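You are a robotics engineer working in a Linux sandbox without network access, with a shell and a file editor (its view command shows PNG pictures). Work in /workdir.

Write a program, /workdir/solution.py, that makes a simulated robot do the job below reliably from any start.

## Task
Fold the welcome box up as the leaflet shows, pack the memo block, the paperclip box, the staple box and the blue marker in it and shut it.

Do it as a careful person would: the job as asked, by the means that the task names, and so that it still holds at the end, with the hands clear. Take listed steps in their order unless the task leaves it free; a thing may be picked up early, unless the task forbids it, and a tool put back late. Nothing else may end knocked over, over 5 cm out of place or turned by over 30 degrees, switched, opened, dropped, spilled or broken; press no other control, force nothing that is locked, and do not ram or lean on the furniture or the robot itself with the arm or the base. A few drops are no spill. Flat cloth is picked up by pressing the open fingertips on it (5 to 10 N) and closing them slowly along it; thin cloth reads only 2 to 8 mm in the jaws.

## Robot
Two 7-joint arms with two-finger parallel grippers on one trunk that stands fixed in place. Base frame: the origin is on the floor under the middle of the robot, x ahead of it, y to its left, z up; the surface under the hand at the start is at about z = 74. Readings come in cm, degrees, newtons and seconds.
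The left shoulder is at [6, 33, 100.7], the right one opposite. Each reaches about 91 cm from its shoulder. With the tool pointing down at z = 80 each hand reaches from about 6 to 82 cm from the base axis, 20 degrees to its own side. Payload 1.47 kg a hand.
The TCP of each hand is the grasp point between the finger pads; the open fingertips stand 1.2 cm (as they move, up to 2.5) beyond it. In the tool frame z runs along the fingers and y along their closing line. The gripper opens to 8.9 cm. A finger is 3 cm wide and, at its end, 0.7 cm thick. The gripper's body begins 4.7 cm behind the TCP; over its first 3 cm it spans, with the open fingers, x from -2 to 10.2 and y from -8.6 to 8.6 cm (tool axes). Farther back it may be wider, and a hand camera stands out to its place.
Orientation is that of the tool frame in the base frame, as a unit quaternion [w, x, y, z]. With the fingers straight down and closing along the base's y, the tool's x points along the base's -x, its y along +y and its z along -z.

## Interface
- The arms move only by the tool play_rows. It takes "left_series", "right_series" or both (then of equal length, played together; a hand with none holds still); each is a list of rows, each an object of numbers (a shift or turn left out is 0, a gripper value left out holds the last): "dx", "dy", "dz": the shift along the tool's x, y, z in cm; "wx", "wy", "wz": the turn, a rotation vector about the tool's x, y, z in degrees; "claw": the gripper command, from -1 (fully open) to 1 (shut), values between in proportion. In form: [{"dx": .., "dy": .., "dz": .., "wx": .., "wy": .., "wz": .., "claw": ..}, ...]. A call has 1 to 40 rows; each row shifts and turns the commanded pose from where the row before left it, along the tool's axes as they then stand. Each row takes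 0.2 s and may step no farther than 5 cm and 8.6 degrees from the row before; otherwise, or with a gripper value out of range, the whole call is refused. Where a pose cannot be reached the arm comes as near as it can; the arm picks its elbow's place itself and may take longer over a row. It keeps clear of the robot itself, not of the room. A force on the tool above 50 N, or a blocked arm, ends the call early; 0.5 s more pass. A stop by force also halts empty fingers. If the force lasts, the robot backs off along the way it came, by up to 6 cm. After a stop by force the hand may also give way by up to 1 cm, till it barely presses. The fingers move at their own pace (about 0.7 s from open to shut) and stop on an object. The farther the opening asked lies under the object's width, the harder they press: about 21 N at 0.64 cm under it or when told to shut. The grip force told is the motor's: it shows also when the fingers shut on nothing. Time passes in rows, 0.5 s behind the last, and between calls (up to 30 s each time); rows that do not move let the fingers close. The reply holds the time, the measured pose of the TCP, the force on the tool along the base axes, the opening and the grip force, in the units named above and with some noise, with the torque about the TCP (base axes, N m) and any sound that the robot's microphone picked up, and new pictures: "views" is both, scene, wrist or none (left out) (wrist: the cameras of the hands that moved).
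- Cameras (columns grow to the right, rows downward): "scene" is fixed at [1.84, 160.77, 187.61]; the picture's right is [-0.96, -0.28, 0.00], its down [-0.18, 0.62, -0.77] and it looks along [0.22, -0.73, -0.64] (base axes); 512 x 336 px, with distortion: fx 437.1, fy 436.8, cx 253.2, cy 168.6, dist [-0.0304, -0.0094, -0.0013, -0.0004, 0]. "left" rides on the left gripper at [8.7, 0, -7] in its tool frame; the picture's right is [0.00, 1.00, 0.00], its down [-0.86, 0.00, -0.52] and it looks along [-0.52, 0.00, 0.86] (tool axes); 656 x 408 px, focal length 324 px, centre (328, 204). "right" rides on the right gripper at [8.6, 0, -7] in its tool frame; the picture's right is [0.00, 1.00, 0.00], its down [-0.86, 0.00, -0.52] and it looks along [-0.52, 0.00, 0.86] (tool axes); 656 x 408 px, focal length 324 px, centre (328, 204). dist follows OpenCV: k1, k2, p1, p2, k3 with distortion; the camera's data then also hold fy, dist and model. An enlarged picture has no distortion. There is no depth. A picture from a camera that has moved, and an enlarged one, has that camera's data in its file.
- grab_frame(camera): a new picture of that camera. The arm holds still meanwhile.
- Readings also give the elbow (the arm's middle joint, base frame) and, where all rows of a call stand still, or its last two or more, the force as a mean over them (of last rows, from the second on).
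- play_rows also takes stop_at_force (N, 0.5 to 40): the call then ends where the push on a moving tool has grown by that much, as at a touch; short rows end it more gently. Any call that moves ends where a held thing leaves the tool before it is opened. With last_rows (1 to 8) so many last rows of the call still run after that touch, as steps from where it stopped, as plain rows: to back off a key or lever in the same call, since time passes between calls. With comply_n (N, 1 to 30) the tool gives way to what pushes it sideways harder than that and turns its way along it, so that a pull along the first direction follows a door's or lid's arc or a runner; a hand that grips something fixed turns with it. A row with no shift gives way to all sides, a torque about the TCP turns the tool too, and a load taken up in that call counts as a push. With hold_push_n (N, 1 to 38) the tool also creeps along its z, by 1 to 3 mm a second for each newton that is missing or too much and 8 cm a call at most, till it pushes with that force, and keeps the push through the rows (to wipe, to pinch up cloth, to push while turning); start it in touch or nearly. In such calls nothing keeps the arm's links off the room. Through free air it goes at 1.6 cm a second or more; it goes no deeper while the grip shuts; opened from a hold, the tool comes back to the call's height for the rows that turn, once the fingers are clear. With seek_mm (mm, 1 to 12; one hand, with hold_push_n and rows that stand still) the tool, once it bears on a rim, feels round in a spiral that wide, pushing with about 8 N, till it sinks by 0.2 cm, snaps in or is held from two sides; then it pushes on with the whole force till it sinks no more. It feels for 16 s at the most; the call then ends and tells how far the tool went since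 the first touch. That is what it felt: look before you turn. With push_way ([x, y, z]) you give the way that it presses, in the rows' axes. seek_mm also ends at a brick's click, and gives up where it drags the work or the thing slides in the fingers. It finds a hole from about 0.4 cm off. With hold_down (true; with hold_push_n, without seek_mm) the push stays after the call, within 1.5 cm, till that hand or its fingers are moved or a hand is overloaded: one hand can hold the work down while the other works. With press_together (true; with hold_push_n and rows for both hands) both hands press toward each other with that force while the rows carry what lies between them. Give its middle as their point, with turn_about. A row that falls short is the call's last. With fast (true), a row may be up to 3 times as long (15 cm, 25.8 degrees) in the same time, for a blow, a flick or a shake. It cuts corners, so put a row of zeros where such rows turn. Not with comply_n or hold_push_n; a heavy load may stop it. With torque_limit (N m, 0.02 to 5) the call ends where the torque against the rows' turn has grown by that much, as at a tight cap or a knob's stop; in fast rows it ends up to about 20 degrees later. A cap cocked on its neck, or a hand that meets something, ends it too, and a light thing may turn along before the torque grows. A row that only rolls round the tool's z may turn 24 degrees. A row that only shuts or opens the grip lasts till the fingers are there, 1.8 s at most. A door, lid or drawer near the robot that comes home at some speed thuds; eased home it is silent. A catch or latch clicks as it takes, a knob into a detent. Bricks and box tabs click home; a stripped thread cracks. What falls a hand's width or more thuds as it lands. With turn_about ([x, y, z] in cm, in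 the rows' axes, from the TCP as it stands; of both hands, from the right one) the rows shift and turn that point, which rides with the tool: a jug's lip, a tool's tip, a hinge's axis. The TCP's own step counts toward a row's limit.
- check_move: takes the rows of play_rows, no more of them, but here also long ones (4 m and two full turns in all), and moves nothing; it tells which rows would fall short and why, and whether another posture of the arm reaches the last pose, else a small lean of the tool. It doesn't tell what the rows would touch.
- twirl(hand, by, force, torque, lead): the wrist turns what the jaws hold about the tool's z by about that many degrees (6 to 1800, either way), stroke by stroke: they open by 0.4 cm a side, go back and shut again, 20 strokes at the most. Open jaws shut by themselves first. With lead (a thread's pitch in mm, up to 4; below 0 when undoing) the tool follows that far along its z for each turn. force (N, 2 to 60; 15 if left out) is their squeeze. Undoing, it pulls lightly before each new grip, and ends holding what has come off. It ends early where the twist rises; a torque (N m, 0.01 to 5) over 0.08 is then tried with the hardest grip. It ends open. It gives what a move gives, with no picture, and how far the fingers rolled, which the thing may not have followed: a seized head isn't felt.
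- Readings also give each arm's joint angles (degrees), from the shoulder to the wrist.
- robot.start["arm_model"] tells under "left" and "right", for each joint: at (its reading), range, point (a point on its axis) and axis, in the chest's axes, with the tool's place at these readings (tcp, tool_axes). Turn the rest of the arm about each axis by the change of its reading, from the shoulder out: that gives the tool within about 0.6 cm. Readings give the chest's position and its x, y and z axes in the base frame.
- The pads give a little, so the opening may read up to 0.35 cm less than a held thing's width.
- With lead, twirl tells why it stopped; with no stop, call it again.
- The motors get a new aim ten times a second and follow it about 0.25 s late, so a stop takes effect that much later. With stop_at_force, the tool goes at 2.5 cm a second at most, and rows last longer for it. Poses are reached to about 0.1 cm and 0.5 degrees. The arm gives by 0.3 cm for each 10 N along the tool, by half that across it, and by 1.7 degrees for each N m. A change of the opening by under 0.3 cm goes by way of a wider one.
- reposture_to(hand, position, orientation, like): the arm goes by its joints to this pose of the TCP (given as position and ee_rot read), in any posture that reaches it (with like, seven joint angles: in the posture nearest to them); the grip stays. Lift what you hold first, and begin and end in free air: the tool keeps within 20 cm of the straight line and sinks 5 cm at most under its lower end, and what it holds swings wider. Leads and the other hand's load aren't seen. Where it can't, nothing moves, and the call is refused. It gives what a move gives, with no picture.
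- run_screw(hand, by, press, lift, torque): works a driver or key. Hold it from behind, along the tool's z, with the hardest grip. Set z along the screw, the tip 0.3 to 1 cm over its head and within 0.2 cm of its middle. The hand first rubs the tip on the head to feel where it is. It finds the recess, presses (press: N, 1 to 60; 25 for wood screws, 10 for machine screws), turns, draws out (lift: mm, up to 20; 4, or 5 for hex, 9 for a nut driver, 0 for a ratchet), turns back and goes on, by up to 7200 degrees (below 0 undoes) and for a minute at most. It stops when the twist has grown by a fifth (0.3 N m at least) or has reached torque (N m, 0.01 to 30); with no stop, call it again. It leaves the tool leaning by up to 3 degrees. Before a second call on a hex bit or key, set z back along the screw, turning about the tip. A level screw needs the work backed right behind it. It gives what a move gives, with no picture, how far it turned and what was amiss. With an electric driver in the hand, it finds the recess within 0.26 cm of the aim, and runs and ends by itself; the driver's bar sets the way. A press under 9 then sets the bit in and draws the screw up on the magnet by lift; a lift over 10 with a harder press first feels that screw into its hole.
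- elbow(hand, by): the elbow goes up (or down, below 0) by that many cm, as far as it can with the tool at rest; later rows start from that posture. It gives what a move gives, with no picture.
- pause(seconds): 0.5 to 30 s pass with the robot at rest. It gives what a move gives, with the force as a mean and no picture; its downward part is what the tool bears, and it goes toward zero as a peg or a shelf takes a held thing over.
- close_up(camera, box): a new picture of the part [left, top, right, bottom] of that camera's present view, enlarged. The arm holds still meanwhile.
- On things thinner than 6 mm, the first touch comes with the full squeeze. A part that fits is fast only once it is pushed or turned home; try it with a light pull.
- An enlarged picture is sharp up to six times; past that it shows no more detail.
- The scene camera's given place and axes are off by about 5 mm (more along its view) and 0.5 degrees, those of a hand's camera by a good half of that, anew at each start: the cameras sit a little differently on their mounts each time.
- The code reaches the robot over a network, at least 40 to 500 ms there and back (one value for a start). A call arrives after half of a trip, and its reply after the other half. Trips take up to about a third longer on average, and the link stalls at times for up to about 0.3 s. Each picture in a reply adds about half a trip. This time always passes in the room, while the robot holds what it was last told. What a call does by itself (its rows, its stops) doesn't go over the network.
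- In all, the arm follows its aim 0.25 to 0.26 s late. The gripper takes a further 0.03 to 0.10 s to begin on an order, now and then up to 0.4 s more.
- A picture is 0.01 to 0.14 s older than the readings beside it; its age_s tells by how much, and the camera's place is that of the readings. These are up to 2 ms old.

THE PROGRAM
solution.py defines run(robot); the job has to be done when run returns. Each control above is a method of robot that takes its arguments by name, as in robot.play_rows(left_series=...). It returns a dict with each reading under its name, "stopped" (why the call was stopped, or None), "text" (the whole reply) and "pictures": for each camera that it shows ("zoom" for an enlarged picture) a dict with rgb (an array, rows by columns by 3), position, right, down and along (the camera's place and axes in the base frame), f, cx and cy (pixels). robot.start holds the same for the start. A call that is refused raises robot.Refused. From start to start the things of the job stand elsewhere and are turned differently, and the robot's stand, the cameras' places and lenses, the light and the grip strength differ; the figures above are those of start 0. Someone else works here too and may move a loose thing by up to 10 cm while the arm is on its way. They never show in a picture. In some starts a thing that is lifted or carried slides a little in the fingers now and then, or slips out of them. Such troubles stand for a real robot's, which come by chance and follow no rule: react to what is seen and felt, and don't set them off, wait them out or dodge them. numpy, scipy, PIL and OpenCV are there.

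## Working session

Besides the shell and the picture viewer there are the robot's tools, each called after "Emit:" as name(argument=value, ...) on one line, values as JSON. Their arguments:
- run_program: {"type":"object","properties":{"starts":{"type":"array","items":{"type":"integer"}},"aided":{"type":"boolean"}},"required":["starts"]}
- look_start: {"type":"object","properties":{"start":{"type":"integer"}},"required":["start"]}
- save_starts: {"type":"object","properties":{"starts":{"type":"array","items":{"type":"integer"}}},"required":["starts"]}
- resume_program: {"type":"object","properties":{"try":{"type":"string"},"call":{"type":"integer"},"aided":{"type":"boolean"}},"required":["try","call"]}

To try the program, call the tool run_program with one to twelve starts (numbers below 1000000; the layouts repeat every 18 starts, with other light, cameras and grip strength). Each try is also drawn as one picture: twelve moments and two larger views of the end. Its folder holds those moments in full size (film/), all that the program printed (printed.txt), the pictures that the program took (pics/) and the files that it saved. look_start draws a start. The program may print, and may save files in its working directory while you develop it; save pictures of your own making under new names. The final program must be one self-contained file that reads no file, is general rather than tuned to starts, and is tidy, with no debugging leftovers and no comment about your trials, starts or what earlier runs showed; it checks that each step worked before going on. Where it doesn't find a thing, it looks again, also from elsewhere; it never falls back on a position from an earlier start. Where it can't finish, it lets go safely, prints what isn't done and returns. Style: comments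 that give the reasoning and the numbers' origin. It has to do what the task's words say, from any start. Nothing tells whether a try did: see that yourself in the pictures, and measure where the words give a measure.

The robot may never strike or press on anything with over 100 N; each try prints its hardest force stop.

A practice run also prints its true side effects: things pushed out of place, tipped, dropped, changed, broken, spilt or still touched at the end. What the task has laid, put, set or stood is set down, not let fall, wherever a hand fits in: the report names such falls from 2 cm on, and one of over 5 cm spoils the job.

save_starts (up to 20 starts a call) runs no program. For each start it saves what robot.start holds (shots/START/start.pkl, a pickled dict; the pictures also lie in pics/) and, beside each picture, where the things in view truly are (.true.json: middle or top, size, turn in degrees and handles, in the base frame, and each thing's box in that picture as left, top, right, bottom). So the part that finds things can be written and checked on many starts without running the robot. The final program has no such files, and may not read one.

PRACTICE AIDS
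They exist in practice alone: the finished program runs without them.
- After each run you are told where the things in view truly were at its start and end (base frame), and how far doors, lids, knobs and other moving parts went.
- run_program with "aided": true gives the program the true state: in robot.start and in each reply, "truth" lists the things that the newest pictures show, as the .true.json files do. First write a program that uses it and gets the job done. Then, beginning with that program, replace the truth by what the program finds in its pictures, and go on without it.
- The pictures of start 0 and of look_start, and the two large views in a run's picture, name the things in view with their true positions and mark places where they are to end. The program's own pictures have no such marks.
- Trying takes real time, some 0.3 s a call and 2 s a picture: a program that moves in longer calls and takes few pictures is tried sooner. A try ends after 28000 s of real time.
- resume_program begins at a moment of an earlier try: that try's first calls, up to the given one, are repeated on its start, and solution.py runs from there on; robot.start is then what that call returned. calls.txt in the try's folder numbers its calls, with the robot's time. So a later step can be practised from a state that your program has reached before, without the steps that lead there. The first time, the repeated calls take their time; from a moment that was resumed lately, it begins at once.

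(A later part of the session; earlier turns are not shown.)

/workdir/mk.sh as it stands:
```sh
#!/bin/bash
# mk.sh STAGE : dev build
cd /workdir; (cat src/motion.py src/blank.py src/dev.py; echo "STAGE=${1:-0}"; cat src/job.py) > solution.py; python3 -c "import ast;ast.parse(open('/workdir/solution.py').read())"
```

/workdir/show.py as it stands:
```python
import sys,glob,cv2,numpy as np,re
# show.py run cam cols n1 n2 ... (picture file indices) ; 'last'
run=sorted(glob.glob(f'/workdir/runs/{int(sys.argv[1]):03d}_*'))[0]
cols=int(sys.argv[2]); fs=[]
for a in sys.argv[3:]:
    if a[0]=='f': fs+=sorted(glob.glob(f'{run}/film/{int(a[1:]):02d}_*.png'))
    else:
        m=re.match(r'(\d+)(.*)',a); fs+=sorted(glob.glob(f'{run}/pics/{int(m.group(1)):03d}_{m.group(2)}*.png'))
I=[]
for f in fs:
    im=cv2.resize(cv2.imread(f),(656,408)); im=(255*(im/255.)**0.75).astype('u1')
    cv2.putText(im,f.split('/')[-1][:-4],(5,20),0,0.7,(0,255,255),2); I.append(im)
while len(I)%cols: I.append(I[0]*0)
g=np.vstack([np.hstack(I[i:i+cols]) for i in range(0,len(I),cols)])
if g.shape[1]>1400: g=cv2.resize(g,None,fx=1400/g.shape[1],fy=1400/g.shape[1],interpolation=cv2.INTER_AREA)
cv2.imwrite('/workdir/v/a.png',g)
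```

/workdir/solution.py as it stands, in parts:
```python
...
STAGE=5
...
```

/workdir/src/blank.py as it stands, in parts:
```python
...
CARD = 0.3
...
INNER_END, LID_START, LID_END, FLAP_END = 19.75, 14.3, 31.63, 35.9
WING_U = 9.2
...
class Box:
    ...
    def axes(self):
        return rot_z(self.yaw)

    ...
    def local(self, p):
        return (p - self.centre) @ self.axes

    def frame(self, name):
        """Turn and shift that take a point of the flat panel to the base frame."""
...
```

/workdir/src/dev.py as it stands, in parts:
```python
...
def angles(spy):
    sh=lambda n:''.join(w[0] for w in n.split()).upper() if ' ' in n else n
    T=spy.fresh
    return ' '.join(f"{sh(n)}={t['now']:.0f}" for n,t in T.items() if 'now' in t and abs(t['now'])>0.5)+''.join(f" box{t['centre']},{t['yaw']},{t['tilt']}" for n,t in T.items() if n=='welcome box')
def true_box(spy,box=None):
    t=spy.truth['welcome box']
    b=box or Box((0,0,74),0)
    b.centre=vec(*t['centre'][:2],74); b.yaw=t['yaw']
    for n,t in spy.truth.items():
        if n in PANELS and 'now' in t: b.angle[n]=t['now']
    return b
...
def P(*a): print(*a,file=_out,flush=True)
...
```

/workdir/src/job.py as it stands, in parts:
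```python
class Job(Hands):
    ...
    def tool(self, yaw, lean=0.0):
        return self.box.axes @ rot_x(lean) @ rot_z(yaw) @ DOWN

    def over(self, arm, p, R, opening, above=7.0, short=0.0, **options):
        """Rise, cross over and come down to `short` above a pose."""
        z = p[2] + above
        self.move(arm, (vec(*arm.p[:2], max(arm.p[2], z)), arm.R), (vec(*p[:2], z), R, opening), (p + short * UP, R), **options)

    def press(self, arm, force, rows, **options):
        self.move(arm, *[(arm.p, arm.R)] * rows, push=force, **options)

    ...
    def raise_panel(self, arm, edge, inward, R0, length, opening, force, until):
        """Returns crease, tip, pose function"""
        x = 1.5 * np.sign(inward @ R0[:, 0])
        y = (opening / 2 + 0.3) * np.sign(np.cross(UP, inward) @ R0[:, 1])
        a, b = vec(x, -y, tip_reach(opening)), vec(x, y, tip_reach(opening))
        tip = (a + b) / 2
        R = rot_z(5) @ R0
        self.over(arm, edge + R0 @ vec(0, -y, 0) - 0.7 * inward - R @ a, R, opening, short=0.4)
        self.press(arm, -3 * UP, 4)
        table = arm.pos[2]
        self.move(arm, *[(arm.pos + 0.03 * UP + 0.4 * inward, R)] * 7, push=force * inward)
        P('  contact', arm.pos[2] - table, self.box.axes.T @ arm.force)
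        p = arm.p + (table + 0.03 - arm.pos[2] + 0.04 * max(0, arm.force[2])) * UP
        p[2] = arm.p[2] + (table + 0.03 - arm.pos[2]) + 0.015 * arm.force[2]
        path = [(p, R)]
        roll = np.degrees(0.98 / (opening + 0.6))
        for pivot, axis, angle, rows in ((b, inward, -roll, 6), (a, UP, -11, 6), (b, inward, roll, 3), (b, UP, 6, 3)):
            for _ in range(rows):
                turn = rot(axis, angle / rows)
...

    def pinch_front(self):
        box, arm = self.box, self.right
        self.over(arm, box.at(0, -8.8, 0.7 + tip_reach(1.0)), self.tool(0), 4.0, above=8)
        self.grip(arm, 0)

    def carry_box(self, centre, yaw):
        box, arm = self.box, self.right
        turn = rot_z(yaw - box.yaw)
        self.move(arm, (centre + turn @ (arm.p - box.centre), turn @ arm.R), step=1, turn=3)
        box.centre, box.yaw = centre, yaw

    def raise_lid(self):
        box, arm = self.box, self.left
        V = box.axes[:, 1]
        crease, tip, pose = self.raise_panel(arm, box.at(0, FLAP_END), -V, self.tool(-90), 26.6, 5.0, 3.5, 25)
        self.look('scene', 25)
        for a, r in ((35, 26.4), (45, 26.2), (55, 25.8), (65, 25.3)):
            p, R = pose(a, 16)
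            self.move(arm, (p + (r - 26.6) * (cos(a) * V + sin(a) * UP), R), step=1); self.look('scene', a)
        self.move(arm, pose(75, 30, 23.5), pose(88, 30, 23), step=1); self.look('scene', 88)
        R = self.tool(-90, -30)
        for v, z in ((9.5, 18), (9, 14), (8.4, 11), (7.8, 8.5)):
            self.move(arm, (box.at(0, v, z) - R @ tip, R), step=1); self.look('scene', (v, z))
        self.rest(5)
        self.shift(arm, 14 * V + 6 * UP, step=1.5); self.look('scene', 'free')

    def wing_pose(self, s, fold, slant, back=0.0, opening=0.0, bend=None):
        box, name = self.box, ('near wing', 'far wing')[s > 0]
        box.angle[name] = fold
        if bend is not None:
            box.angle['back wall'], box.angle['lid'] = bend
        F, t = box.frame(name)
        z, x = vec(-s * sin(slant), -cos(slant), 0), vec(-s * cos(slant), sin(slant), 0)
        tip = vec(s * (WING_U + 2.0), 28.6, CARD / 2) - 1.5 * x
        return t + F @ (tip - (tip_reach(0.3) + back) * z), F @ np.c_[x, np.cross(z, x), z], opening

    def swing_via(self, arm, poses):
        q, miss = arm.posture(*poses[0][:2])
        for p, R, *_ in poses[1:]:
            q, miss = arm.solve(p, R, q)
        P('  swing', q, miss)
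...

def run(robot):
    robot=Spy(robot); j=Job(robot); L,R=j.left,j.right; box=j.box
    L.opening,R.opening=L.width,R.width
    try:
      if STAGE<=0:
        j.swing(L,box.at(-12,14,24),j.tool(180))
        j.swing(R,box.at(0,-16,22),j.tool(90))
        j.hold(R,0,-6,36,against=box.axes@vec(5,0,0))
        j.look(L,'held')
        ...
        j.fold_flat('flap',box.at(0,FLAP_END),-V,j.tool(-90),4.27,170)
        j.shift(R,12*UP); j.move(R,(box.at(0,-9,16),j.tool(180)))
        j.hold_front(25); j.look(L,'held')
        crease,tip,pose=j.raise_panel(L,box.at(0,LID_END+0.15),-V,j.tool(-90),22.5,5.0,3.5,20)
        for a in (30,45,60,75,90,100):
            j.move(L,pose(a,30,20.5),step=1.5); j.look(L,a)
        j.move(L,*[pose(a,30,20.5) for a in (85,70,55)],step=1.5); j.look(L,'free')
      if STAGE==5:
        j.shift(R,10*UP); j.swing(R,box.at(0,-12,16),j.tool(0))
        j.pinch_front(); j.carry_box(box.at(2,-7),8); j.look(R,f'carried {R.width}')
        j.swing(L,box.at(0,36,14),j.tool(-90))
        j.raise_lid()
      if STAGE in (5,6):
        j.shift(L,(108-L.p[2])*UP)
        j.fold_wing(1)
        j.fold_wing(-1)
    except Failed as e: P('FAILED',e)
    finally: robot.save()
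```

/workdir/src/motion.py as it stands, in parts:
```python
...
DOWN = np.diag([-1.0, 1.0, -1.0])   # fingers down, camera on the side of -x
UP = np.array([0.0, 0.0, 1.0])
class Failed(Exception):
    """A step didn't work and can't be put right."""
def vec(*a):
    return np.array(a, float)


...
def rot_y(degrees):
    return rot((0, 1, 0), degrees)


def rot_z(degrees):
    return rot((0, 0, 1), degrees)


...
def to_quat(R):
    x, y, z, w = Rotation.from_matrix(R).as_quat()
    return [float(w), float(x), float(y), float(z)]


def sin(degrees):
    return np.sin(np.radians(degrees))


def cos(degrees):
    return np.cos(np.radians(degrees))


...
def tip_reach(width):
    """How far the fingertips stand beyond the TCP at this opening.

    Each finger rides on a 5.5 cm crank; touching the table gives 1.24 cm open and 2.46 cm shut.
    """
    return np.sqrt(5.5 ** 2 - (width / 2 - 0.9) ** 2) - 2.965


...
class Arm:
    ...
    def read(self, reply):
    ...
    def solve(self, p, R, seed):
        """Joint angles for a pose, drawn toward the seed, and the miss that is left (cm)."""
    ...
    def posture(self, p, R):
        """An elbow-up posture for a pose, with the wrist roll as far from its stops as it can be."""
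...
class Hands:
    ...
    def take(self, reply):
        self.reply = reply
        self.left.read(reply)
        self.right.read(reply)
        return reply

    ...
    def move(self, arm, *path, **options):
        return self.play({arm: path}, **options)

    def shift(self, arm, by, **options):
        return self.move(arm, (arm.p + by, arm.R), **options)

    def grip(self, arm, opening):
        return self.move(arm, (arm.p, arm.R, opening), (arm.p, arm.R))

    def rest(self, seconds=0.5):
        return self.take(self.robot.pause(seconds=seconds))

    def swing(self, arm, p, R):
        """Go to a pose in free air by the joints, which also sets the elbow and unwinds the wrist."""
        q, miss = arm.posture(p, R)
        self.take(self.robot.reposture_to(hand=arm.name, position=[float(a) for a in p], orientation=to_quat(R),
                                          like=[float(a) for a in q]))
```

Emit:
resume_program(try="023_start6", call=176, aided=true)

```text
start 6: the program ran to its end; ended at 428 s after 81 calls; force stops 0; side effects: pack front is still touched; pack inner is still touched; picture: runs/024_start6/film.png
truly, at the start (base frame, cm): welcome box middle [45.5, 6.1, 74.1], turned 15.0 degrees; memo block middle [51.8, -34.4, 75.3], turned -83.0 degrees; welcome box inside top [45.5, 6.2, 74.3], turned 15.0 degrees; paperclip box middle [54.1, -24.9, 75.4], turned -167.0 degrees; staple box middle [46.7, -26.6, 75.3], turned -174.0 degrees; blue marker middle [53.6, -43.0, 75.3], turned 102.0 degrees; blue marker cap middle [48.9, -43.9, 75.3], turned 102.0 degrees; welcome box front wall middle [48.6, -5.3, 74.1], turned to -0.0 degrees (shut 90.0, open 0.0); welcome box wall top middle [49.3, -8.0, 74.1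], turned to -0.0 degrees (shut 90.0, open 0.0); welcome box inner wall middle [50.0, -10.8, 74.1], turned to -0.0 degrees (shut 90.0, open 0.0); welcome box left front ear middle [36.8, -8.4, 74.1], turned to -0.0 degrees (shut 90.0, open 0.0); welcome box left side middle [33.7, 2.9, 74.1], turned to 0.0 degrees (shut 90.0, open 0.0); welcome box right front ear middle [60.4, -2.1, 74.1], turned to -0.0 degrees (shut 90.0, open 0.0); stationery tray middle [51.7, -33.9, 74.7], turned -171.0 degrees; blue plug middle [58.3, -52.8, 74.6], turned 0.0 degrees; welcome box right side middle [57.3, 9.2, 74.1], turned to 0.0 degrees (shut 90.0, open 0.0)
truly, at the end (base frame, cm): welcome box middle [45.6, 1.4, 74.2], turned 8.0 degrees; memo block middle [51.8, -34.4, 75.3], turned -83.0 degrees; welcome box inside top [45.6, 1.5, 74.4], turned 8.0 degrees; paperclip box middle [54.1, -24.9, 75.4], turned -167.0 degrees; staple box middle [46.7, -26.6, 75.3], turned -174.0 degrees; blue marker middle [53.6, -43.0, 75.3], turned 102.0 degrees; welcome box inner wall middle [46.8, -7.1, 77.0], turned to 99.0 degrees (shut 90.0, open 0.0); welcome box front wall middle [46.9, -7.7, 76.9], turned to 89.6 degrees (shut 90.0, open 0.0); welcome box wall top middle [46.9, -7.4, 79.4], turned to 81.5 degrees (shut 90.0, open 0.0); welcome box left front ear middle [40.3, -8.3, 76.8], turned to 89.6 degrees (shut 90.0, open 0.0); welcome box right front ear middle [53.6, -6.4, 76.9], turned to 89.6 degrees (shut 90.0, open 0.0); welcome box left side middle [36.1, 0.0, 76.8], turned to 91.3 degrees (shut 90.0, open 0.0); welcome box right side middle [55.2, 2.8, 76.8], turned to 88.8 degrees (shut 90.0, open 0.0); welcome box lid flap middle [42.0, 25.7, 90.6], turned to 1.2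 degrees (shut 90.0, open 0.0); welcome box left lid wing middle [31.8, 18.6, 81.8], turned to 0.0 degrees (shut 90.0, open 0.0); welcome box left back ear middle [37.7, 9.0, 76.7], turned to 92.8 degrees (shut 90.0, open 0.0)
truly, parts that move: welcome box front wall turns from 90 (shut) to 0 (open) degrees: -0 at the start, -0 to 90.3 on the way, 89.6 at the end; welcome box wall top turns from 90 (shut) to 0 (open) degrees: -0 at the start, -0 to 81.5 on the way, 81.5 at the end; welcome box inner wall turns from 90 (shut) to 0 (open) degrees: -0 at the start, -0 to 99.3 on the way, 99 at the end; welcome box left front ear turns from 90 (shut) to 0 (open) degrees: -0 at the start, -0 to 89.8 on the way, 89.6 at the end; welcome box left side turns from 90 (shut) to 0 (open) degrees: 0 at the start, 0 to 91.5 on the way, 91.3 at the end; welcome box right front ear turns from 90 (shut) to 0 (open) degrees: -0 at the start, -0 to 89.7 on the way, 89.6 at the end; welcome box right side turns from 90 (shut) to 0 (open) degrees: 0 at the start, 0 to 88.9 on the way, 88.8 at the end; welcome box right back ear turns from 90 (shut) to 0 (open) degrees: 91.5 at the start, 91.3 to 91.5 on the way, 91.3 at the end
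```

```bash
cd /workdir && cat $(ls -d runs/*|tail -1)/out.txt
```

```text
6 carried 0.91 IW=99 FW=90 WT=81 NFE=90 NBE=93 NS=92 FS=89 box[45.7, 1.3, 74.2],8.0,0 tcp [-0.28 -8.86  3.16] F [ 0.3 -0.6  0. ]
  contact 0.01999999999999602 [-0.32  2.39  0.09]
12 lifted IW=99 FW=90 WT=81 NS=92 FS=89 lid=2 NBE=93 box[45.7, 1.2, 74.2],8.0,0 tcp [ 0.11 37.28  2.35] F [1.1 3.6 0.2]
14 raised IW=99 FW=90 WT=81 flap=2 NFE=90 FFE=90 NS=92 FS=89 lid=12 box[45.6, 1.3, 74.3],8.0,0 tcp [ 0.22 35.64 12.17] F [-0.2  1.3  0.4]
15 25 IW=99 FW=90 WT=81 flap=2 NFE=90 FFE=90 NS=92 FS=89 lid=12 box[45.6, 1.3, 74.3],8.0,0 tcp [ 0.22 35.64 12.17] F [-0.2  1.3  0.4]
17 35 IW=99 FW=90 WT=81 flap=3 NFE=90 FFE=90 NS=92 FS=89 lid=26 box[45.7, 1.3, 74.2],8.0,0 tcp [ 0.19 32.78 16.32] F [0.5 1.3 0.3]
19 45 IW=99 FW=90 WT=81 flap=3 NFE=90 FFE=90 NS=92 FS=89 lid=37 box[45.6, 1.4, 74.3],8.0,0 tcp [ 0.13 29.62 19.43] F [ 0.2  0.8 -0.5]
21 55 IW=99 FW=90 WT=81 flap=3 NFE=90 FFE=90 NS=92 FS=89 lid=48 box[45.6, 1.4, 74.4],8.0,0 tcp [ 0.12 25.85 22.01] F [ 0.9  1.1 -1. ]
23 65 IW=99 FW=90 WT=81 flap=3 NFE=90 FFE=90 NS=92 FS=89 lid=61 box[45.7, 1.4, 74.4],8.0,0 tcp [ 0.14 21.56 23.62] F [-0.4  1.2  0.2]
25 88 IW=99 FW=90 WT=81 flap=2 NFE=90 FFE=90 NS=92 FS=89 lid=87 box[45.6, 1.3, 74.2],8.0,0 tcp [ 0.29 12.62 24.42] F [ 0.1 -0.2 -0.1]
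27 (9.5, 18) IW=99 FW=90 WT=81 flap=2 NFE=90 FFE=90 lid=101 NS=92 FS=89 box[45.6, 1.3, 74.2],8.0,0 tcp [-0.11 11.96 19.29] F [ 0.6  0.2 -0.1]
29 (9, 14) IW=99 FW=90 WT=81 flap=1 NFE=90 lid=107 FFE=90 NS=92 box[45.7, 1.3, 74.2],8.0,0 tcp [-0.16 11.5  15.27] F [-0.6  1.1  0.7]
31 (8.4, 11) IW=99 FW=90 WT=81 lid=116 NFE=90 FFE=90 flap=1 FBE=91 box[45.7, 1.3, 74.2],8.0,0 tcp [-0.02 10.91 12.31] F [0.6 0.7 2. ]
33 (7.8, 8.5) IW=99 FW=90 WT=81 lid=127 NFE=90 FFE=90 BW=3 FBE=91 NBE=93 flap=1 box[45.6, 1.3, 74.2],8.0,0 tcp [ 0.12 10.21  9.72] F [ 1.3 -0.4  1.3]
36 free IW=99 FW=90 WT=81 flap=1 NFE=90 FFE=90 lid=67 NS=91 FS=89 box[45.6, 1.4, 74.2],8.0,0 tcp [ 0.15 24.26 15.66] F [-0.2  1.   0.9]
  swing [ 18.54  30.55 -30.06  76.85  32.89  98.43 171.  ] 0.38712321153532336
41 pinched 0.27 IW=99 FW=90 WT=81 NFE=90 FFE=90 NS=91 FS=89 flap=1 lid=70 box[45.7, 1.3, 74.2],8.0,0 tcp [13.41 20.   15.69] F [0.2 0.1 0.1]
43 90 0.31 IW=99 FW=90 WT=81 NFE=90 FFE=90 FW=89 flap=1 NS=91 lid=55 FS=89 box[45.8, 1.2, 74.2],8.0,0 tcp [ 9.37 20.28 16.05] F [ 1.   4.1 11.8]
46 slanted 1.02 IW=99 FW=90 WT=81 NFE=90 FW=69 FFE=90 flap=1 NS=91 lid=59 FS=89 box[45.4, 1.3, 74.2],10.0,0 tcp [10.34 17.28 15.28] F [ 1.7 -0.2  0.4]
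49 140 0.33 IW=99 FW=90 WT=81 NFE=90 FW=140 FFE=90 flap=1 lid=60 NS=91 FS=89 box[45.4, 1.4, 74.3],9.0,0 tcp [ 5.02 18.19 14.5 ] F [ 1.1 -1.1  1. ]
51 150 0.33 IW=99 FW=90 WT=81 NFE=90 FW=148 FFE=90 flap=1 lid=62 NS=91 FS=89 box[45.7, 1.5, 74.3],8.0,0 tcp [ 4.45 18.49 14.27] F [ 0.7 -3.7  0.3]
53 156 0.58 IW=99 FW=90 WT=81 NFE=90 FW=145 FFE=90 flap=1 lid=59 NS=91 FS=89 box[45.8, 1.5, 74.3],6.0,1 tcp [ 4.25 18.95 14.22] F [ 3.8 -4.1  0.4]
55 held IW=99 FW=90 WT=81 NFE=90 FW=145 FFE=90 flap=1 lid=59 NS=91 FS=89 box[45.8, 1.5, 74.3],6.0,1 tcp [ 4.23 18.97 14.19] F [ 4.3 -3.1  0.3]
59 wing done IW=99 FW=90 WT=82 NFE=90 FFE=90 NS=91 flap=1 FS=89 FW=86 NBE=93 box[45.6, 1.4, 74.3],8.0,0 tcp [10.28 19.05 24.4 ] F [-0.5  0.8  0.4]
  swing [  34.99 -111.87  -30.28  177.    -24.86   78.6    48.36] 2.3469689296341922
   * 61 row 3 (row 3: joint 2, 4 at its end (1 is at the shoulder); short by 1.8 cm and 0.0 degrees) right_position: [46.63, -7.46, 77.15] right_ee_rot: [0.0, -0.072, 0
63 pinched 0.01 IW=99 FW=90 WT=82 NFE=90 FFE=90 NS=91 FS=89 flap=1 NBE=93 box[45.6, 1.4, 74.3],8.0,0 tcp [-16.03  25.29  21.11] F [0.1 0.1 0.1]
   * 64 row 1 (row 1: joint 2, 4 at its end (1 is at the shoulder); short by 3.0 cm and 1.0 degrees) right_position: [46.61, -7.43, 77.16] right_ee_rot: [0.0, -0.072, 0
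65 90 0.01 IW=99 FW=90 WT=82 NFE=90 FFE=90 NS=91 FS=89 flap=1 NBE=93 box[45.6, 1.4, 74.3],8.0,0 tcp [-15.5   24.77  20.44] F [-0.6  0.1  0.1]
68 slanted 1.01 IW=99 FW=90 WT=82 NFE=90 FFE=90 flap=1 lid=62 NS=91 FS=89 box[45.6, 1.3, 74.3],8.0,0 tcp [-9.24 16.85 15.46] F [-0.3  0.3  0.4]
71 140 0.01 IW=99 FW=90 WT=82 NFE=90 FFE=90 flap=1 lid=62 NS=91 FS=89 box[45.6, 1.4, 74.3],8.0,0 tcp [-5.52 17.3  14.6 ] F [-0.   1.1 -0.6]
73 150 0.01 IW=99 FW=90 WT=82 NFE=90 FFE=90 flap=1 lid=62 NS=91 FS=89 box[45.6, 1.4, 74.2],8.0,0 tcp [-5.05 18.08 14.3 ] F [-0.9  0.  -0.1]
75 156 0.01 IW=99 FW=90 WT=82 NFE=90 FFE=90 flap=1 lid=60 NS=91 FS=89 box[45.6, 1.4, 74.3],8.0,0 tcp [-4.71 18.36 14.21] F [-1.   0.1  0.1]
77 held IW=99 FW=90 WT=82 NFE=90 FFE=90 flap=1 lid=60 NS=91 FS=89 box[45.6, 1.4, 74.3],8.0,0 tcp [-4.68 18.42 14.2 ] F [0.1 0.  0. ]
81 wing done IW=99 FW=90 WT=82 NFE=90 FFE=90 NS=91 FS=89 flap=1 NBE=93 box[45.6, 1.4, 74.3],8.0,0 tcp [-9.22 18.76 24.55] F [0.1 1.1 0.4]
```

```bash
cd /workdir && python3 - <<'E'
s=open('src/job.py').read()
a=s.index("    def pinch_front"); b=s.index("def run(robot)")
s=s[:a]+'''    def pinch_front(self):
        box, arm = self.box, self.right
        R = box.axes @ rot_y(-28) @ rot_z(180) @ DOWN
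        self.over(arm, box.at(-3, -8.8, 0.7) - R @ vec(-1.5, 0, tip_reach(1.0)), R, 4.0, above=8)
        self.grip(arm, 0)

    def carry_box(self, centre, yaw):
        box, arm = self.box, self.right
        turn = rot_z(yaw - box.yaw)
        self.move(arm, (centre + turn @ (arm.p - box.centre), turn @ arm.R), step=1, turn=3)
        box.centre, box.yaw = centre, yaw

    def see(self, tag):
        self.look('right', tag)
        lid=self.robot.fresh.get('lid'); P('      ', {n: round(self.box.angle[n],1) for n in ('back wall','lid','flap','near wing','far wing')}, 'stale', [n for n in ('back wall','lid','flap','near wing','far wing') if n not in self.robot.fresh])
        if lid:
            pv=self.box.local(vec(*lid['pivot'])); self.box.angle['back wall']=np.degrees(np.arctan2(pv[2]-0.15,pv[1]-9.15)); P('       BW',self.box.angle['back wall'])

    def look(self, arm, tag=''):
        self.robot.grab_frame(camera='scene' if isinstance(arm,str) else arm.name)
        arm=self.left if isinstance(arm,str) else arm
        true_box(self.robot, self.box)
        P(self.robot.n, tag, angles(self.robot), 'tcp', self.box.local(arm.pos), 'F', np.round(self.box.axes.T @ arm.force, 1))

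    def raise_lid(self):
        box, arm = self.box, self.left
        V = box.axes[:, 1]
        crease, tip, pose = self.raise_panel(arm, box.at(0, FLAP_END), -V, self.tool(-90), 26.6, 5.0, 3.5, 25)
        R = self.tool(-90, -16)
        self.move(arm, *[(box.at(0, 14.1 + 20.6 * cos(a), 1.4 + 20.6 * sin(a)) - R @ tip, R) for a in range(35, 81, 5)], step=2); self.see('lid up')
        self.rest(2)
        self.move(arm, *[(box.at(0, 14.1 + 20.6 * cos(a), 1.4 + 20.6 * sin(a)) - R @ tip, R) for a in range(70, 19, -10)], step=3)
        self.shift(arm, 8 * V); self.see('lid free')
        R = self.tool(0, -65)
        at = lambda v, z: (box.at(0, v, z) - R @ vec(0, 0, tip_reach(0)), R, 0.0)
        self.swing(arm, *at(38, 9)[:2])
        self.move(arm, at(34, 4), at(20, 4), step=2); self.see('under')
        for v, z in ((17, 4), (15, 4.2), (13, 4.6), (11, 4.8), (9.5, 4.8)):
            self.move(arm, at(v, z), step=0.7); self.see((v, z))
        self.rest(5)
        self.move(arm, at(20, 5), at(32, 10), step=2); self.see('free')

    def wing_pose(self, s, fold, slant, back=0.0, opening=0.0):
        box, name = self.box, ('near wing', 'far wing')[s > 0]
        box.angle[name] = fold
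        F, t = box.frame(name)
        z, x = vec(-s * sin(slant), -cos(slant), 0), vec(-s * cos(slant), sin(slant), 0)
        tip = vec(s * (WING_U + 2.3), 28.6, CARD / 2) - 1.5 * x
        return t + F @ (tip - (tip_reach(0.3) + back) * z), F @ np.c_[x, np.cross(z, x), z], opening

    def swing_via(self, arm, poses):
        q, miss = arm.posture(*poses[0][:2])
        for p, R, *_ in poses[1:]:
            q, miss = arm.solve(p, R, q)
        P('  swing', q, miss)
        from_ = [float(a) for a in p]
        self.take(self.robot.reposture_to(hand=arm.name, position=from_, orientation=to_quat(R), like=[float(a) for a in q]))

    def lowered(self, share, start, to):
        self.box.angle['back wall'], self.box.angle['lid'] = start + (to - start) * share

    def fold_wing(self, s):
        box, arm = self.box, self.left
        W = lambda *a, **k: self.wing_pose(s, *a, **k)
        self.swing_via(arm, [W(60, 30), W(30, 20), W(0, 20, 10)])
        self.move(arm, W(0, 20, 10, 8), W(0, 20, 0, 8), step=2)
        self.grip(arm, 0); self.see(f'pinched {arm.width}')
        keep = dict(box.angle)
        self.move(arm, *[W(a, 20) for a in range(0, 101, 5)]); self.see(f'100 {arm.width}'); box.angle.update(keep)
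        self.grip(arm, 0.8)
        self.move(arm, *[W(100, b, 0, 0.8) for b in range(20, 51, 5)]); self.see(f'slanted {arm.width}'); box.angle.update(keep)
        self.grip(arm, 0)
        for end in (140, 148, 154):
            self.move(arm, *[W(a, 50) for a in np.linspace(100 if end == 140 else end - 6, end, 10 if end == 140 else 2)]); self.see(f'{end} {arm.width}'); box.angle.update(keep)
        self.rest(15)
        self.move(arm, *[W(a, 50) for a in np.linspace(154, 90, 10)])
        self.grip(arm, 2.5)
        self.move(arm, W(90, 45, 2, 2.5), W(90, 20, 10, 2.5), step=1.5); self.see('wing done')

    def flap_pose(self, fold, elevation=None, back=0.0, opening=0.0):
        box = self.box
        box.angle['flap'] = fold
        keep = dict(box.angle)
        if elevation is not None:
            drop = box.angle['back wall'] + box.angle['lid'] - elevation
            box.angle['back wall'] -= drop * 0.5
            box.angle['lid'] -= drop * 0.5
        F, t = box.frame('flap')
        box.angle.update(keep)
        z, x = vec(0, -1, 0), vec(-1, 0, 0)
        return t + F @ (vec(0, LID_END + 1.8, CARD / 2) - (tip_reach(0.3) + back) * z), F @ np.c_[x, np.cross(z, x), z], opening

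    def fold_flap(self):
        box, arm = self.box, self.left
        F = self.flap_pose
        e = box.angle['back wall'] + box.angle['lid']
        self.swing_via(arm, [F(0, None, 8)])
        self.move(arm, F(0, None, 8, 8), F(0, None, 0, 8), step=2)
        self.grip(arm, 0); self.see(f'pinched {arm.width}')
        keep = dict(box.angle); e = box.angle['back wall'] + box.angle['lid']
        self.move(arm, *[F(a, np.interp(a, (0, 75), (e, 25))) for a in range(0, 126, 5)]); self.see('twisted'); box.angle.update(keep)
        self.rest(5)
        self.move(arm, *[F(a, np.interp(a, (70, 125), (62, 25))) for a in range(125, 69, -5)])
        self.grip(arm, 3)
        self.move(arm, F(70, 62, 7, 3)); self.see('flap free')
        self.shift(arm, 6 * UP)
        L, t = box.frame('lid')
        R = L @ np.c_[vec(-1, 0, 0), vec(0, 0, -1), vec(0, -1, 0)]
        def at(s, height):
            w = height + CARD
            return t + L @ vec(0, LID_END + s + tip_reach(w), w / 2), R, w
        self.move(arm, at(8, 3), at(2.0, 3)); self.see('over flap')
        for a in (75, 90, 105, 120, 135):
            self.move(arm, at(3.3 * cos(a) + 0.15, 3.3 * sin(a)), step=0.4); self.see(f'press {a} {arm.width}')
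        for w in (1.8, 1.2, 0.8):
            self.move(arm, at(-2.5, w), at(-2.5, w), step=0.4); self.see(f'squeeze {w} {arm.width}')
        self.rest(3)
        self.move(arm, at(-2.5, 6), at(-2.5, 6), at(5, 6)); self.see('flap done')

'''+s[b:]
s=s.replace("""j.swing(R,box.at(0,-12,16),j.tool(0))""","""j.swing(R,box.at(-6,-12,16),j.tool(180))""")
s=s.replace("""j.look(R,f'carried {R.width}')
""","""j.press(R,-20*UP,10,hold_down=True); j.look(R,f'carried {R.width}')
""")
s=s.replace("""        j.fold_wing(-1)
""","""        j.fold_wing(-1)
      if STAGE in (5,6,7):
        j.fold_flap()
""")
s=s.replace("j.shift(L,(108-L.p[2])*UP)","j.move(L,(box.at(0,32,34),j.tool(0,-20)))")
open('src/job.py','w').write(s)
E
./mk.sh 5
```

```text
(no output)
```

Emit:
resume_program(try="023_start6", call=176, aided=true)

```text
start 6: the program crashed; ended at 353 s after 39 calls; force stops 0; side effects: pack is still touched; pack front is still touched; pack inner is still touched; picture: runs/025_start6/film.png
truly, at the start (base frame, cm): welcome box middle [45.5, 6.1, 74.1], turned 15.0 degrees; memo block middle [51.8, -34.4, 75.3], turned -83.0 degrees; welcome box inside top [45.5, 6.2, 74.3], turned 15.0 degrees; paperclip box middle [54.1, -24.9, 75.4], turned -167.0 degrees; staple box middle [46.7, -26.6, 75.3], turned -174.0 degrees; blue marker middle [53.6, -43.0, 75.3], turned 102.0 degrees; blue marker cap middle [48.9, -43.9, 75.3], turned 102.0 degrees; welcome box front wall middle [48.6, -5.3, 74.1], turned to -0.0 degrees (shut 90.0, open 0.0); welcome box wall top middle [49.3, -8.0, 74.1], turned to -0.0 degrees (shut 90.0, open 0.0); welcome box inner wall middle [50.0, -10.8, 74.1], turned to -0.0 degrees (shut 90.0, open 0.0);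 welcome box left front ear middle [36.8, -8.4, 74.1], turned to -0.0 degrees (shut 90.0, open 0.0); welcome box left side middle [33.7, 2.9, 74.1], turned to 0.0 degrees (shut 90.0, open 0.0); welcome box right front ear middle [60.4, -2.1, 74.1], turned to -0.0 degrees (shut 90.0, open 0.0); stationery tray middle [51.7, -33.9, 74.7], turned -171.0 degrees; blue plug middle [58.3, -52.8, 74.6], turned 0.0 degrees; welcome box right side middle [57.3, 9.2, 74.1], turned to 0.0 degrees (shut 90.0, open 0.0)
truly, at the end (base frame, cm): welcome box middle [45.8, 1.6, 74.1], turned 8.0 degrees; memo block middle [51.8, -34.4, 75.3], turned -83.0 degrees; welcome box inside top [45.8, 1.8, 74.3], turned 8.0 degrees; paperclip box middle [54.1, -24.9, 75.4], turned -167.0 degrees; staple box middle [46.7, -26.6, 75.3], turned -174.0 degrees; blue marker middle [53.6, -43.0, 75.3], turned 102.0 degrees; welcome box inner wall middle [47.0, -6.8, 76.8], turned to 99.1 degrees (shut 90.0, open 0.0); welcome box front wall middle [47.1, -7.5, 76.7], turned to 89.6 degrees (shut 90.0, open 0.0); welcome box wall top middle [47.0, -7.1, 79.3], turned to 81.4 degrees (shut 90.0, open 0.0); welcome box left front ear middle [40.4, -8.0, 76.6], turned to 89.6 degrees (shut 90.0, open 0.0); welcome box right front ear middle [53.7, -6.2, 76.8], turned to 89.6 degrees (shut 90.0, open 0.0); welcome box left side middle [36.3, 0.3, 76.7], turned to 91.4 degrees (shut 90.0, open 0.0); welcome box right side middle [55.4, 2.9, 76.7], turned to 88.8 degrees (shut 90.0, open 0.0); welcome box left back ear middle [38.0, 9.3, 76.6], turned to 92.9 degrees (shut 90.0, open 0.0); welcome box right back ear middle [51.4, 11.2, 76.8], turned to 91.3 degrees (shut 90.0, open 0.0); welcome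 box back wall middle [44.2, 13.2, 74.2], turned to -0.0 degrees (shut 90.0, open 0.0)
truly, parts that move: welcome box front wall turns from 90 (shut) to 0 (open) degrees: -0 at the start, -0 to 89.8 on the way, 89.6 at the end; welcome box wall top turns from 90 (shut) to 0 (open) degrees: -0 at the start, -0 to 81.4 on the way, 81.4 at the end; welcome box inner wall turns from 90 (shut) to 0 (open) degrees: -0 at the start, -0 to 99.4 on the way, 99.1 at the end; welcome box left front ear turns from 90 (shut) to 0 (open) degrees: -0 at the start, -0 to 89.8 on the way, 89.6 at the end; welcome box left side turns from 90 (shut) to 0 (open) degrees: 0 at the start, 0 to 91.5 on the way, 91.4 at the end; welcome box right front ear turns from 90 (shut) to 0 (open) degrees: -0 at the start, -0 to 89.6 on the way, 89.6 at the end; welcome box right side turns from 90 (shut) to 0 (open) degrees: 0 at the start, 0 to 88.8 on the way, 88.8 at the end; welcome box left back ear turns from 90 (shut) to 0 (open) degrees: 93 at the start, 92.9 to 93 on the way, 92.9 at the end
Traceback (most recent call last):
  File "solution.py", line 717, in run
    j.fold_wing(1)
    ~~~~~~~~~~~^^^
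  File "solution.py", line 600, in fold_wing
    self.swing_via(arm, [W(60, 30), W(30, 20), W(0, 20, 10)])
    ~~~~~~~~~~~~~~^^^^^^^^^^^^^^^^^^^^^^^^^^^^^^^^^^^^^^^^^^^
  File "solution.py", line 592, in swing_via
    self.take(self.robot.reposture_to(hand=arm.name, position=from_, orientation=to_quat(R), like=[float(a) for a in q]))
              ~~~~~~~~~~~~~~~~~~~~~~~^^^^^^^^^^^^^^^^^^^^^^^^^^^^^^^^^^^^^^^^^^^^^^^^^^^^^^^^^^^^^^^^^^^^^^^^^^^^^^^^^^^
  File "solution.py", line 342, in g
    r=f(**kw); s.n+=1; s._see(r)
Refused: it found no way there; nothing moved
```

```bash
cd /workdir && cat $(ls -d runs/*|tail -1)/out.txt | sed -E 's/(IW|WT|NFE|FFE|FW)=(99|81|82|90) //g'
```

```text
7 carried 0.96 NBE=93 NS=92 FS=89 FBE=91 box[45.6, 1.6, 74.2],8.0,0 tcp [-3.06 -8.89  3.7 ] F [-6.1 -3.8 18.7]
  contact -0.04999999999999716 [-0.22  2.05 -0.04]
13 lifted NS=92 FS=89 FBE=91 box[45.7, 1.6, 74.2],8.0,0 tcp [-0.06 37.22  2.61] F [1.2 8.2 2.4]
15 raised NS=92 flap=1 FS=89 NBE=93 box[45.8, 1.5, 74.2],8.0,0 tcp [-0.08 34.21 12.59] F [-0.  -0.8 -0.1]
17 lid up NS=92 FS=89 NBE=93 FBE=91 box[45.8, 1.5, 74.2],8.0,0 tcp [-0.03 19.76 23.6 ] F [ 1.  -0.6 -0.1]
       {'back wall': -0.1, 'lid': 0.1, 'flap': 1.3, 'near wing': 0.0, 'far wing': 0.0} stale ['lid', 'flap', 'near wing', 'far wing']
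21 lid free NS=91 flap=1 FS=89 NBE=93 FBE=91 box[45.8, 1.6, 74.2],8.0,0 tcp [ 0.16 43.48 10.25] F [-0.3  0.2 -0.1]
       {'back wall': -0.1, 'lid': 0.1, 'flap': 1.3, 'near wing': 0.0, 'far wing': 0.0} stale ['back wall', 'lid', 'near wing', 'far wing']
24 under NS=91 flap=1 box[45.8, 1.6, 74.2],8.0,0 tcp [-0.05 22.4   5.11] F [ 0.6  0.1 -0.5]
       {'back wall': -0.1, 'lid': 0.1, 'flap': 1.3, 'near wing': 0.0, 'far wing': 0.0} stale ['far wing']
       BW 0.5642266374159225
26 (17, 4) NS=91 NBE=93 FBE=91 box[45.8, 1.6, 74.2],8.0,0 tcp [-0.08 19.07  5.11] F [-0.3 -0.4 -0.4]
       {'back wall': -0.2, 'lid': 0.1, 'flap': 1.3, 'near wing': 0.0, 'far wing': 0.0} stale ['flap', 'near wing', 'far wing']
       BW 0.5642266374159225
28 (15, 4.2) NS=91 NBE=93 FBE=91 box[45.8, 1.6, 74.2],8.0,0 tcp [-0.04 17.17  5.16] F [-0.8  0.2 -0.1]
       {'back wall': -0.1, 'lid': 0.1, 'flap': 1.3, 'near wing': 0.0, 'far wing': 0.0} stale ['flap', 'near wing', 'far wing']
       BW 0.5642266374159225
30 (13, 4.6) NBE=93 FBE=91 NS=91 box[45.8, 1.6, 74.2],8.0,0 tcp [ 0.01 15.24  5.5 ] F [ 0.5 -0.4  0.5]
       {'back wall': -0.2, 'lid': 0.1, 'flap': 1.3, 'near wing': 0.0, 'far wing': 0.0} stale ['flap', 'near wing', 'far wing']
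       BW 0.5642266374159225
32 (11, 4.8) NBE=93 FBE=91 NS=91 box[45.8, 1.6, 74.2],8.0,0 tcp [-0.03 13.18  5.98] F [-0.6  0.8  0.1]
       {'back wall': -0.2, 'lid': 0.1, 'flap': 1.3, 'near wing': 0.0, 'far wing': 0.0} stale ['flap', 'near wing', 'far wing']
       BW 0.5642266374159225
34 (9.5, 4.8) FBE=91 NBE=93 NS=91 box[45.8, 1.6, 74.2],8.0,0 tcp [ 0.14 11.79  5.83] F [0.3 0.4 0.2]
       {'back wall': -0.2, 'lid': 0.1, 'flap': 1.3, 'near wing': 0.0, 'far wing': 0.0} stale ['flap', 'near wing', 'far wing']
       BW 0.5642266374159225
37 free flap=1 NS=91 FS=89 NBE=93 box[45.8, 1.6, 74.1],8.0,0 tcp [-0.14 34.26 11.08] F [-0.5 -0.4  1. ]
       {'back wall': -0.2, 'lid': -0.0, 'flap': 1.2, 'near wing': 0.0, 'far wing': 0.0} stale ['back wall', 'near wing', 'far wing']
       BW 0.5534330687273645
  swing [-46.85 103.96  59.51  26.56   4.85 119.31 149.78] 0.6551734268140668
```

```bash
cd /workdir && cat > lg.py <<'E'
import sys,glob,pickle,numpy as np
run=sorted(glob.glob(f'/workdir/runs/{int(sys.argv[1]):03d}_*'))[0]
log=pickle.load(open(run+'/log.pkl','rb'))
for a in sys.argv[2:]:
    e=log[int(a.rstrip('t'))-1]; r=e['r']
    kw={k:(v if 'series' not in k else len(v)) for k,v in e['kw'].items() if k not in('position','orientation','like','push_way')}
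    print(e['n'],e['name'],kw,r.get('t'),'|',r.get('stopped'))
    for s in('left','right'):
        if s+'_series' in kw or kw.get('hand')==s: print('   ',r[s+'_position'],r[s+'_force'],r[s+'_ft_torque'],r[s+'_width'])
    if a.endswith('t'): print(r['text'][:700])
E
python3 lg.py 25 9 10 11 12 14; python3 lg.py 24 8 9 10 11 13; python3 show.py 25 2 f2 f3 f4 f5
```

```text
9 play_rows {'left_series': 5} 308.6 | None
    [40.21, 39.58, 76.88] [1.4, -1.0, 0.0] [0.03, 0.02, 0.0] 5.03
10 play_rows {'left_series': 4, 'hold_push_n': 3.0} 309.9 | None
    [40.11, 39.67, 76.41] [0.0, -1.0, -0.4] [-0.03, -0.04, 0.03] 5.03
11 play_rows {'left_series': 7, 'hold_push_n': 3.4999999999999996} 311.9 | None
    [40.28, 38.8, 76.36] [0.3, 3.9, 0.0] [0.06, -0.01, -0.09] 5.03
12 play_rows {'left_series': 19, 'hold_push_n': 3.4999999999999996} 316.4 | None
    [40.46, 38.45, 76.61] [0.0, 8.3, 2.4] [0.15, 0.05, -0.16] 5.03
14 play_rows {'left_series': 15, 'hold_push_n': 3.4999999999999996} 320.1 | None
    [40.96, 35.37, 86.59] [0.1, -0.8, -0.1] [-0.04, -0.01, 0.04] 5.03
8 play_rows {'left_series': 5} 307.5 | None
    [40.28, 39.2, 76.72] [0.4, 0.2, -0.7] [0.05, 0.04, 0.03] 4.98
9 play_rows {'left_series': 4, 'hold_push_n': 3.0} 308.9 | None
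    [40.3, 39.07, 76.28] [-0.4, -0.2, 1.7] [0.03, -0.01, -0.02] 4.98
10 play_rows {'left_series': 7, 'hold_push_n': 3.4999999999999996} 310.9 | None
    [40.38, 38.41, 76.3] [-0.6, 1.9, -0.2] [0.03, -0.02, -0.06] 4.98
11 play_rows {'left_series': 19, 'hold_push_n': 3.4999999999999996} 315.3 | None
    [40.62, 38.13, 76.35] [0.6, 3.7, 0.2] [-0.01, 0.02, 0.02] 4.98
13 play_rows {'left_series': 15, 'hold_push_n': 3.4999999999999996} 319.0 | None
    [40.86, 36.62, 86.17] [-0.4, 1.3, 0.4] [0.03, 0.01, 0.01] 5.0
```

View /workdir/v/a.png

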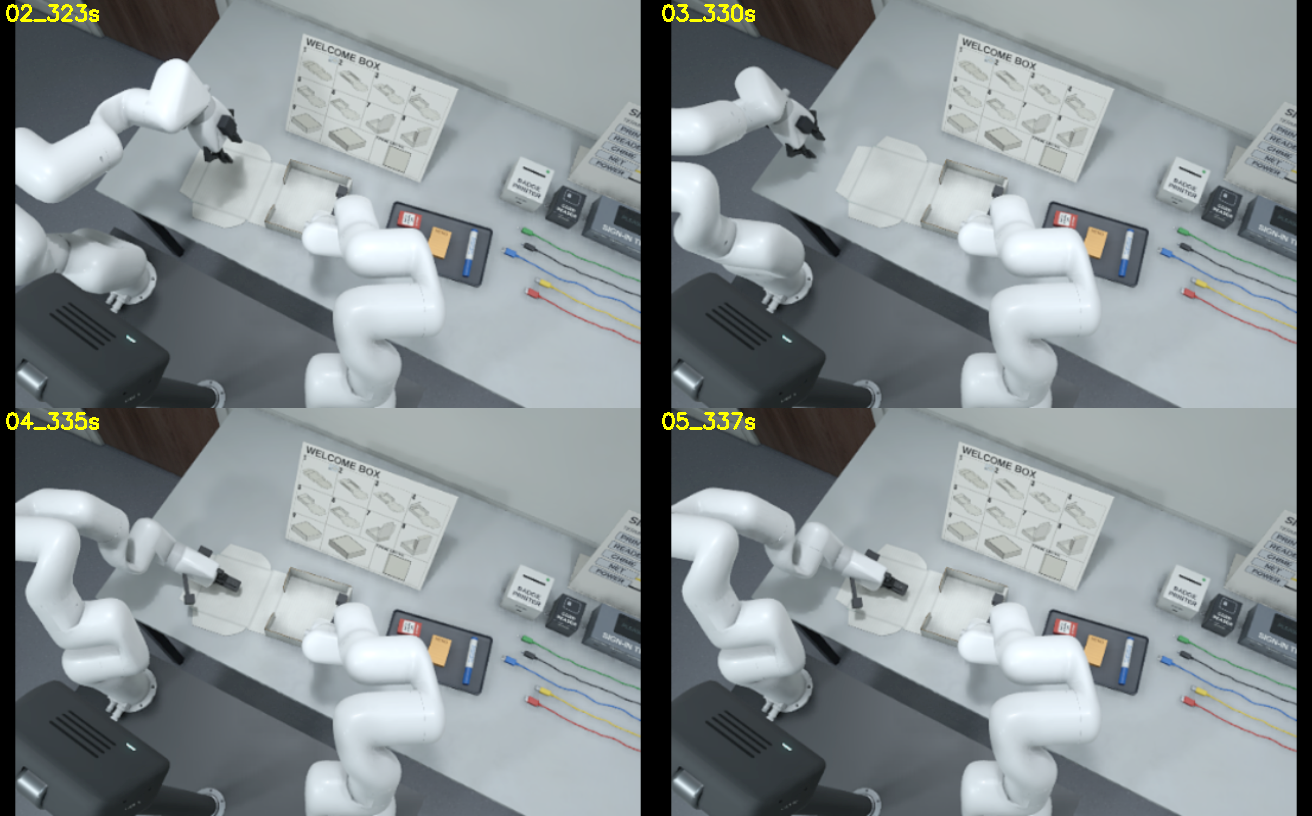

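```bash
cd /workdir && python3 - <<'E'
s=open('src/job.py').read()
s=s.replace("""        self.press(arm, -3 * UP, 4)
        table = arm.pos[2]
""","""        for _ in range(4):
            self.press(arm, -4 * UP, 5)
            if arm.force[2] > 2.5:
                break
        table = arm.pos[2]
        P('  table', table, arm.force)
""")
s=s.replace("26.6, 5.0, 3.5, 25)\n        R = self","26.6, 5.0, 4.5, 25)\n        R = self")
s=s.replace("""self.see('lid up')
""","""self.see('lid up')
        if box.angle['lid'] < 20: raise Failed('lid')
""")
open('src/job.py','w').write(s)
E
./mk.sh 5; sed -n 183,184p runs/025_start6/calls.txt
```

```text
183 303.9 s grab_frame
184 306.2 s reposture_to
```

Emit:
resume_program(try="023_start6", call=176, aided=true)

```text
start 6: the program ran to its end; ended at 325 s after 18 calls; force stops 0; side effects: pack front is still touched; pack inner is still touched; picture: runs/026_start6/film.png
truly, at the start (base frame, cm): welcome box middle [45.5, 6.1, 74.1], turned 15.0 degrees; memo block middle [51.8, -34.4, 75.3], turned -83.0 degrees; welcome box inside top [45.5, 6.2, 74.3], turned 15.0 degrees; paperclip box middle [54.1, -24.9, 75.4], turned -167.0 degrees; staple box middle [46.7, -26.6, 75.3], turned -174.0 degrees; blue marker middle [53.6, -43.0, 75.3], turned 102.0 degrees; blue marker cap middle [48.9, -43.9, 75.3], turned 102.0 degrees; welcome box front wall middle [48.6, -5.3, 74.1], turned to -0.0 degrees (shut 90.0, open 0.0); welcome box wall top middle [49.3, -8.0, 74.1], turned to -0.0 degrees (shut 90.0, open 0.0); welcome box inner wall middle [50.0, -10.8, 74.1], turned to -0.0 degrees (shut 90.0, open 0.0); welcome box left front ear middle [36.8, -8.4, 74.1], turned to -0.0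 degrees (shut 90.0, open 0.0); welcome box left side middle [33.7, 2.9, 74.1], turned to 0.0 degrees (shut 90.0, open 0.0); welcome box right front ear middle [60.4, -2.1, 74.1], turned to -0.0 degrees (shut 90.0, open 0.0); stationery tray middle [51.7, -33.9, 74.7], turned -171.0 degrees; blue plug middle [58.3, -52.8, 74.6], turned 0.0 degrees; welcome box right side middle [57.3, 9.2, 74.1], turned to 0.0 degrees (shut 90.0, open 0.0)
truly, at the end (base frame, cm): welcome box middle [45.8, 1.4, 74.2], turned 8.0 degrees; memo block middle [51.8, -34.4, 75.3], turned -83.0 degrees; welcome box inside top [45.7, 1.5, 74.3], turned 8.0 degrees; paperclip box middle [54.1, -24.9, 75.4], turned -167.0 degrees; staple box middle [46.7, -26.6, 75.3], turned -174.0 degrees; blue marker middle [53.6, -43.0, 75.3], turned 102.0 degrees; welcome box inner wall middle [47.0, -7.1, 76.8], turned to 99.2 degrees (shut 90.0, open 0.0); welcome box front wall middle [47.1, -7.7, 76.7], turned to 89.8 degrees (shut 90.0, open 0.0); welcome box wall top middle [47.0, -7.4, 79.3], turned to 81.2 degrees (shut 90.0, open 0.0); welcome box left front ear middle [40.4, -8.3, 76.6], turned to 89.6 degrees (shut 90.0, open 0.0); welcome box right front ear middle [53.7, -6.4, 76.8], turned to 89.6 degrees (shut 90.0, open 0.0); welcome box left side middle [36.3, 0.0, 76.7], turned to 91.5 degrees (shut 90.0, open 0.0); welcome box right side middle [55.4, 2.7, 76.7], turned to 88.8 degrees (shut 90.0, open 0.0); welcome box left back ear middle [37.9, 9.0, 76.6], turned to 92.9 degrees (shut 90.0, open 0.0); welcome box right back ear middle [51.3, 11.0, 76.8], turned to 91.4 degrees (shut 90.0, open 0.0); welcome box back wall middle [44.1, 13.0, 74.2], turned to -0.3 degrees (shut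 90.0, open 0.0)
truly, parts that move: welcome box front wall turns from 90 (shut) to 0 (open) degrees: -0 at the start, -0 to 89.9 on the way, 89.8 at the end; welcome box wall top turns from 90 (shut) to 0 (open) degrees: -0 at the start, -0 to 81.2 on the way, 81.2 at the end; welcome box inner wall turns from 90 (shut) to 0 (open) degrees: -0 at the start, -0 to 99.4 on the way, 99.2 at the end; welcome box left front ear turns from 90 (shut) to 0 (open) degrees: -0 at the start, -0 to 89.8 on the way, 89.6 at the end; welcome box left side turns from 90 (shut) to 0 (open) degrees: 0 at the start, 0 to 91.5 on the way, 91.5 at the end; welcome box right front ear turns from 90 (shut) to 0 (open) degrees: -0 at the start, -0 to 89.6 on the way, 89.6 at the end; welcome box right side turns from 90 (shut) to 0 (open) degrees: 0 at the start, 0 to 88.8 on the way, 88.8 at the end; welcome box left back ear turns from 90 (shut) to 0 (open) degrees: 93 at the start, 92.9 to 93 on the way, 92.9 at the end
```

```bash
cd /workdir && cat > o.sh <<'E'
cat $(ls -d runs/*|tail -1)/out.txt | sed -E 's/(IW|WT|NFE|FFE|FW)=(99|81|82|90) //g'; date
E
sh o.sh
```

```text
7 carried 0.96 NBE=93 NS=92 FS=89 FBE=91 box[45.6, 1.5, 74.2],8.0,0 tcp [-3.09 -8.91  3.6 ] F [-5.1 -3.  18.7]
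  table 76.28 [-0.17 -0.03  3.98]
  contact 0.0799999999999983 [0.22 2.15 0.04]
14 lifted NS=92 FS=89 FBE=91 box[45.7, 1.5, 74.2],8.0,0 tcp [-0.04 37.26  2.33] F [0.9 2.8 1.6]
16 raised NS=92 FS=89 NBE=93 box[45.8, 1.4, 74.2],8.0,0 tcp [-0.17 34.9  12.4 ] F [-0.5  0.1  0. ]
18 lid up NS=92 FS=89 NBE=93 FBE=91 box[45.8, 1.4, 74.2],8.0,0 tcp [-0.1  19.78 23.61] F [-0.5 -0.8 -0.2]
       {'back wall': -0.3, 'lid': 0.3, 'flap': 0.1, 'near wing': 0.1, 'far wing': 0.0} stale ['lid', 'flap', 'near wing', 'far wing']
FAILED lid
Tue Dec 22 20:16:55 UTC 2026
```

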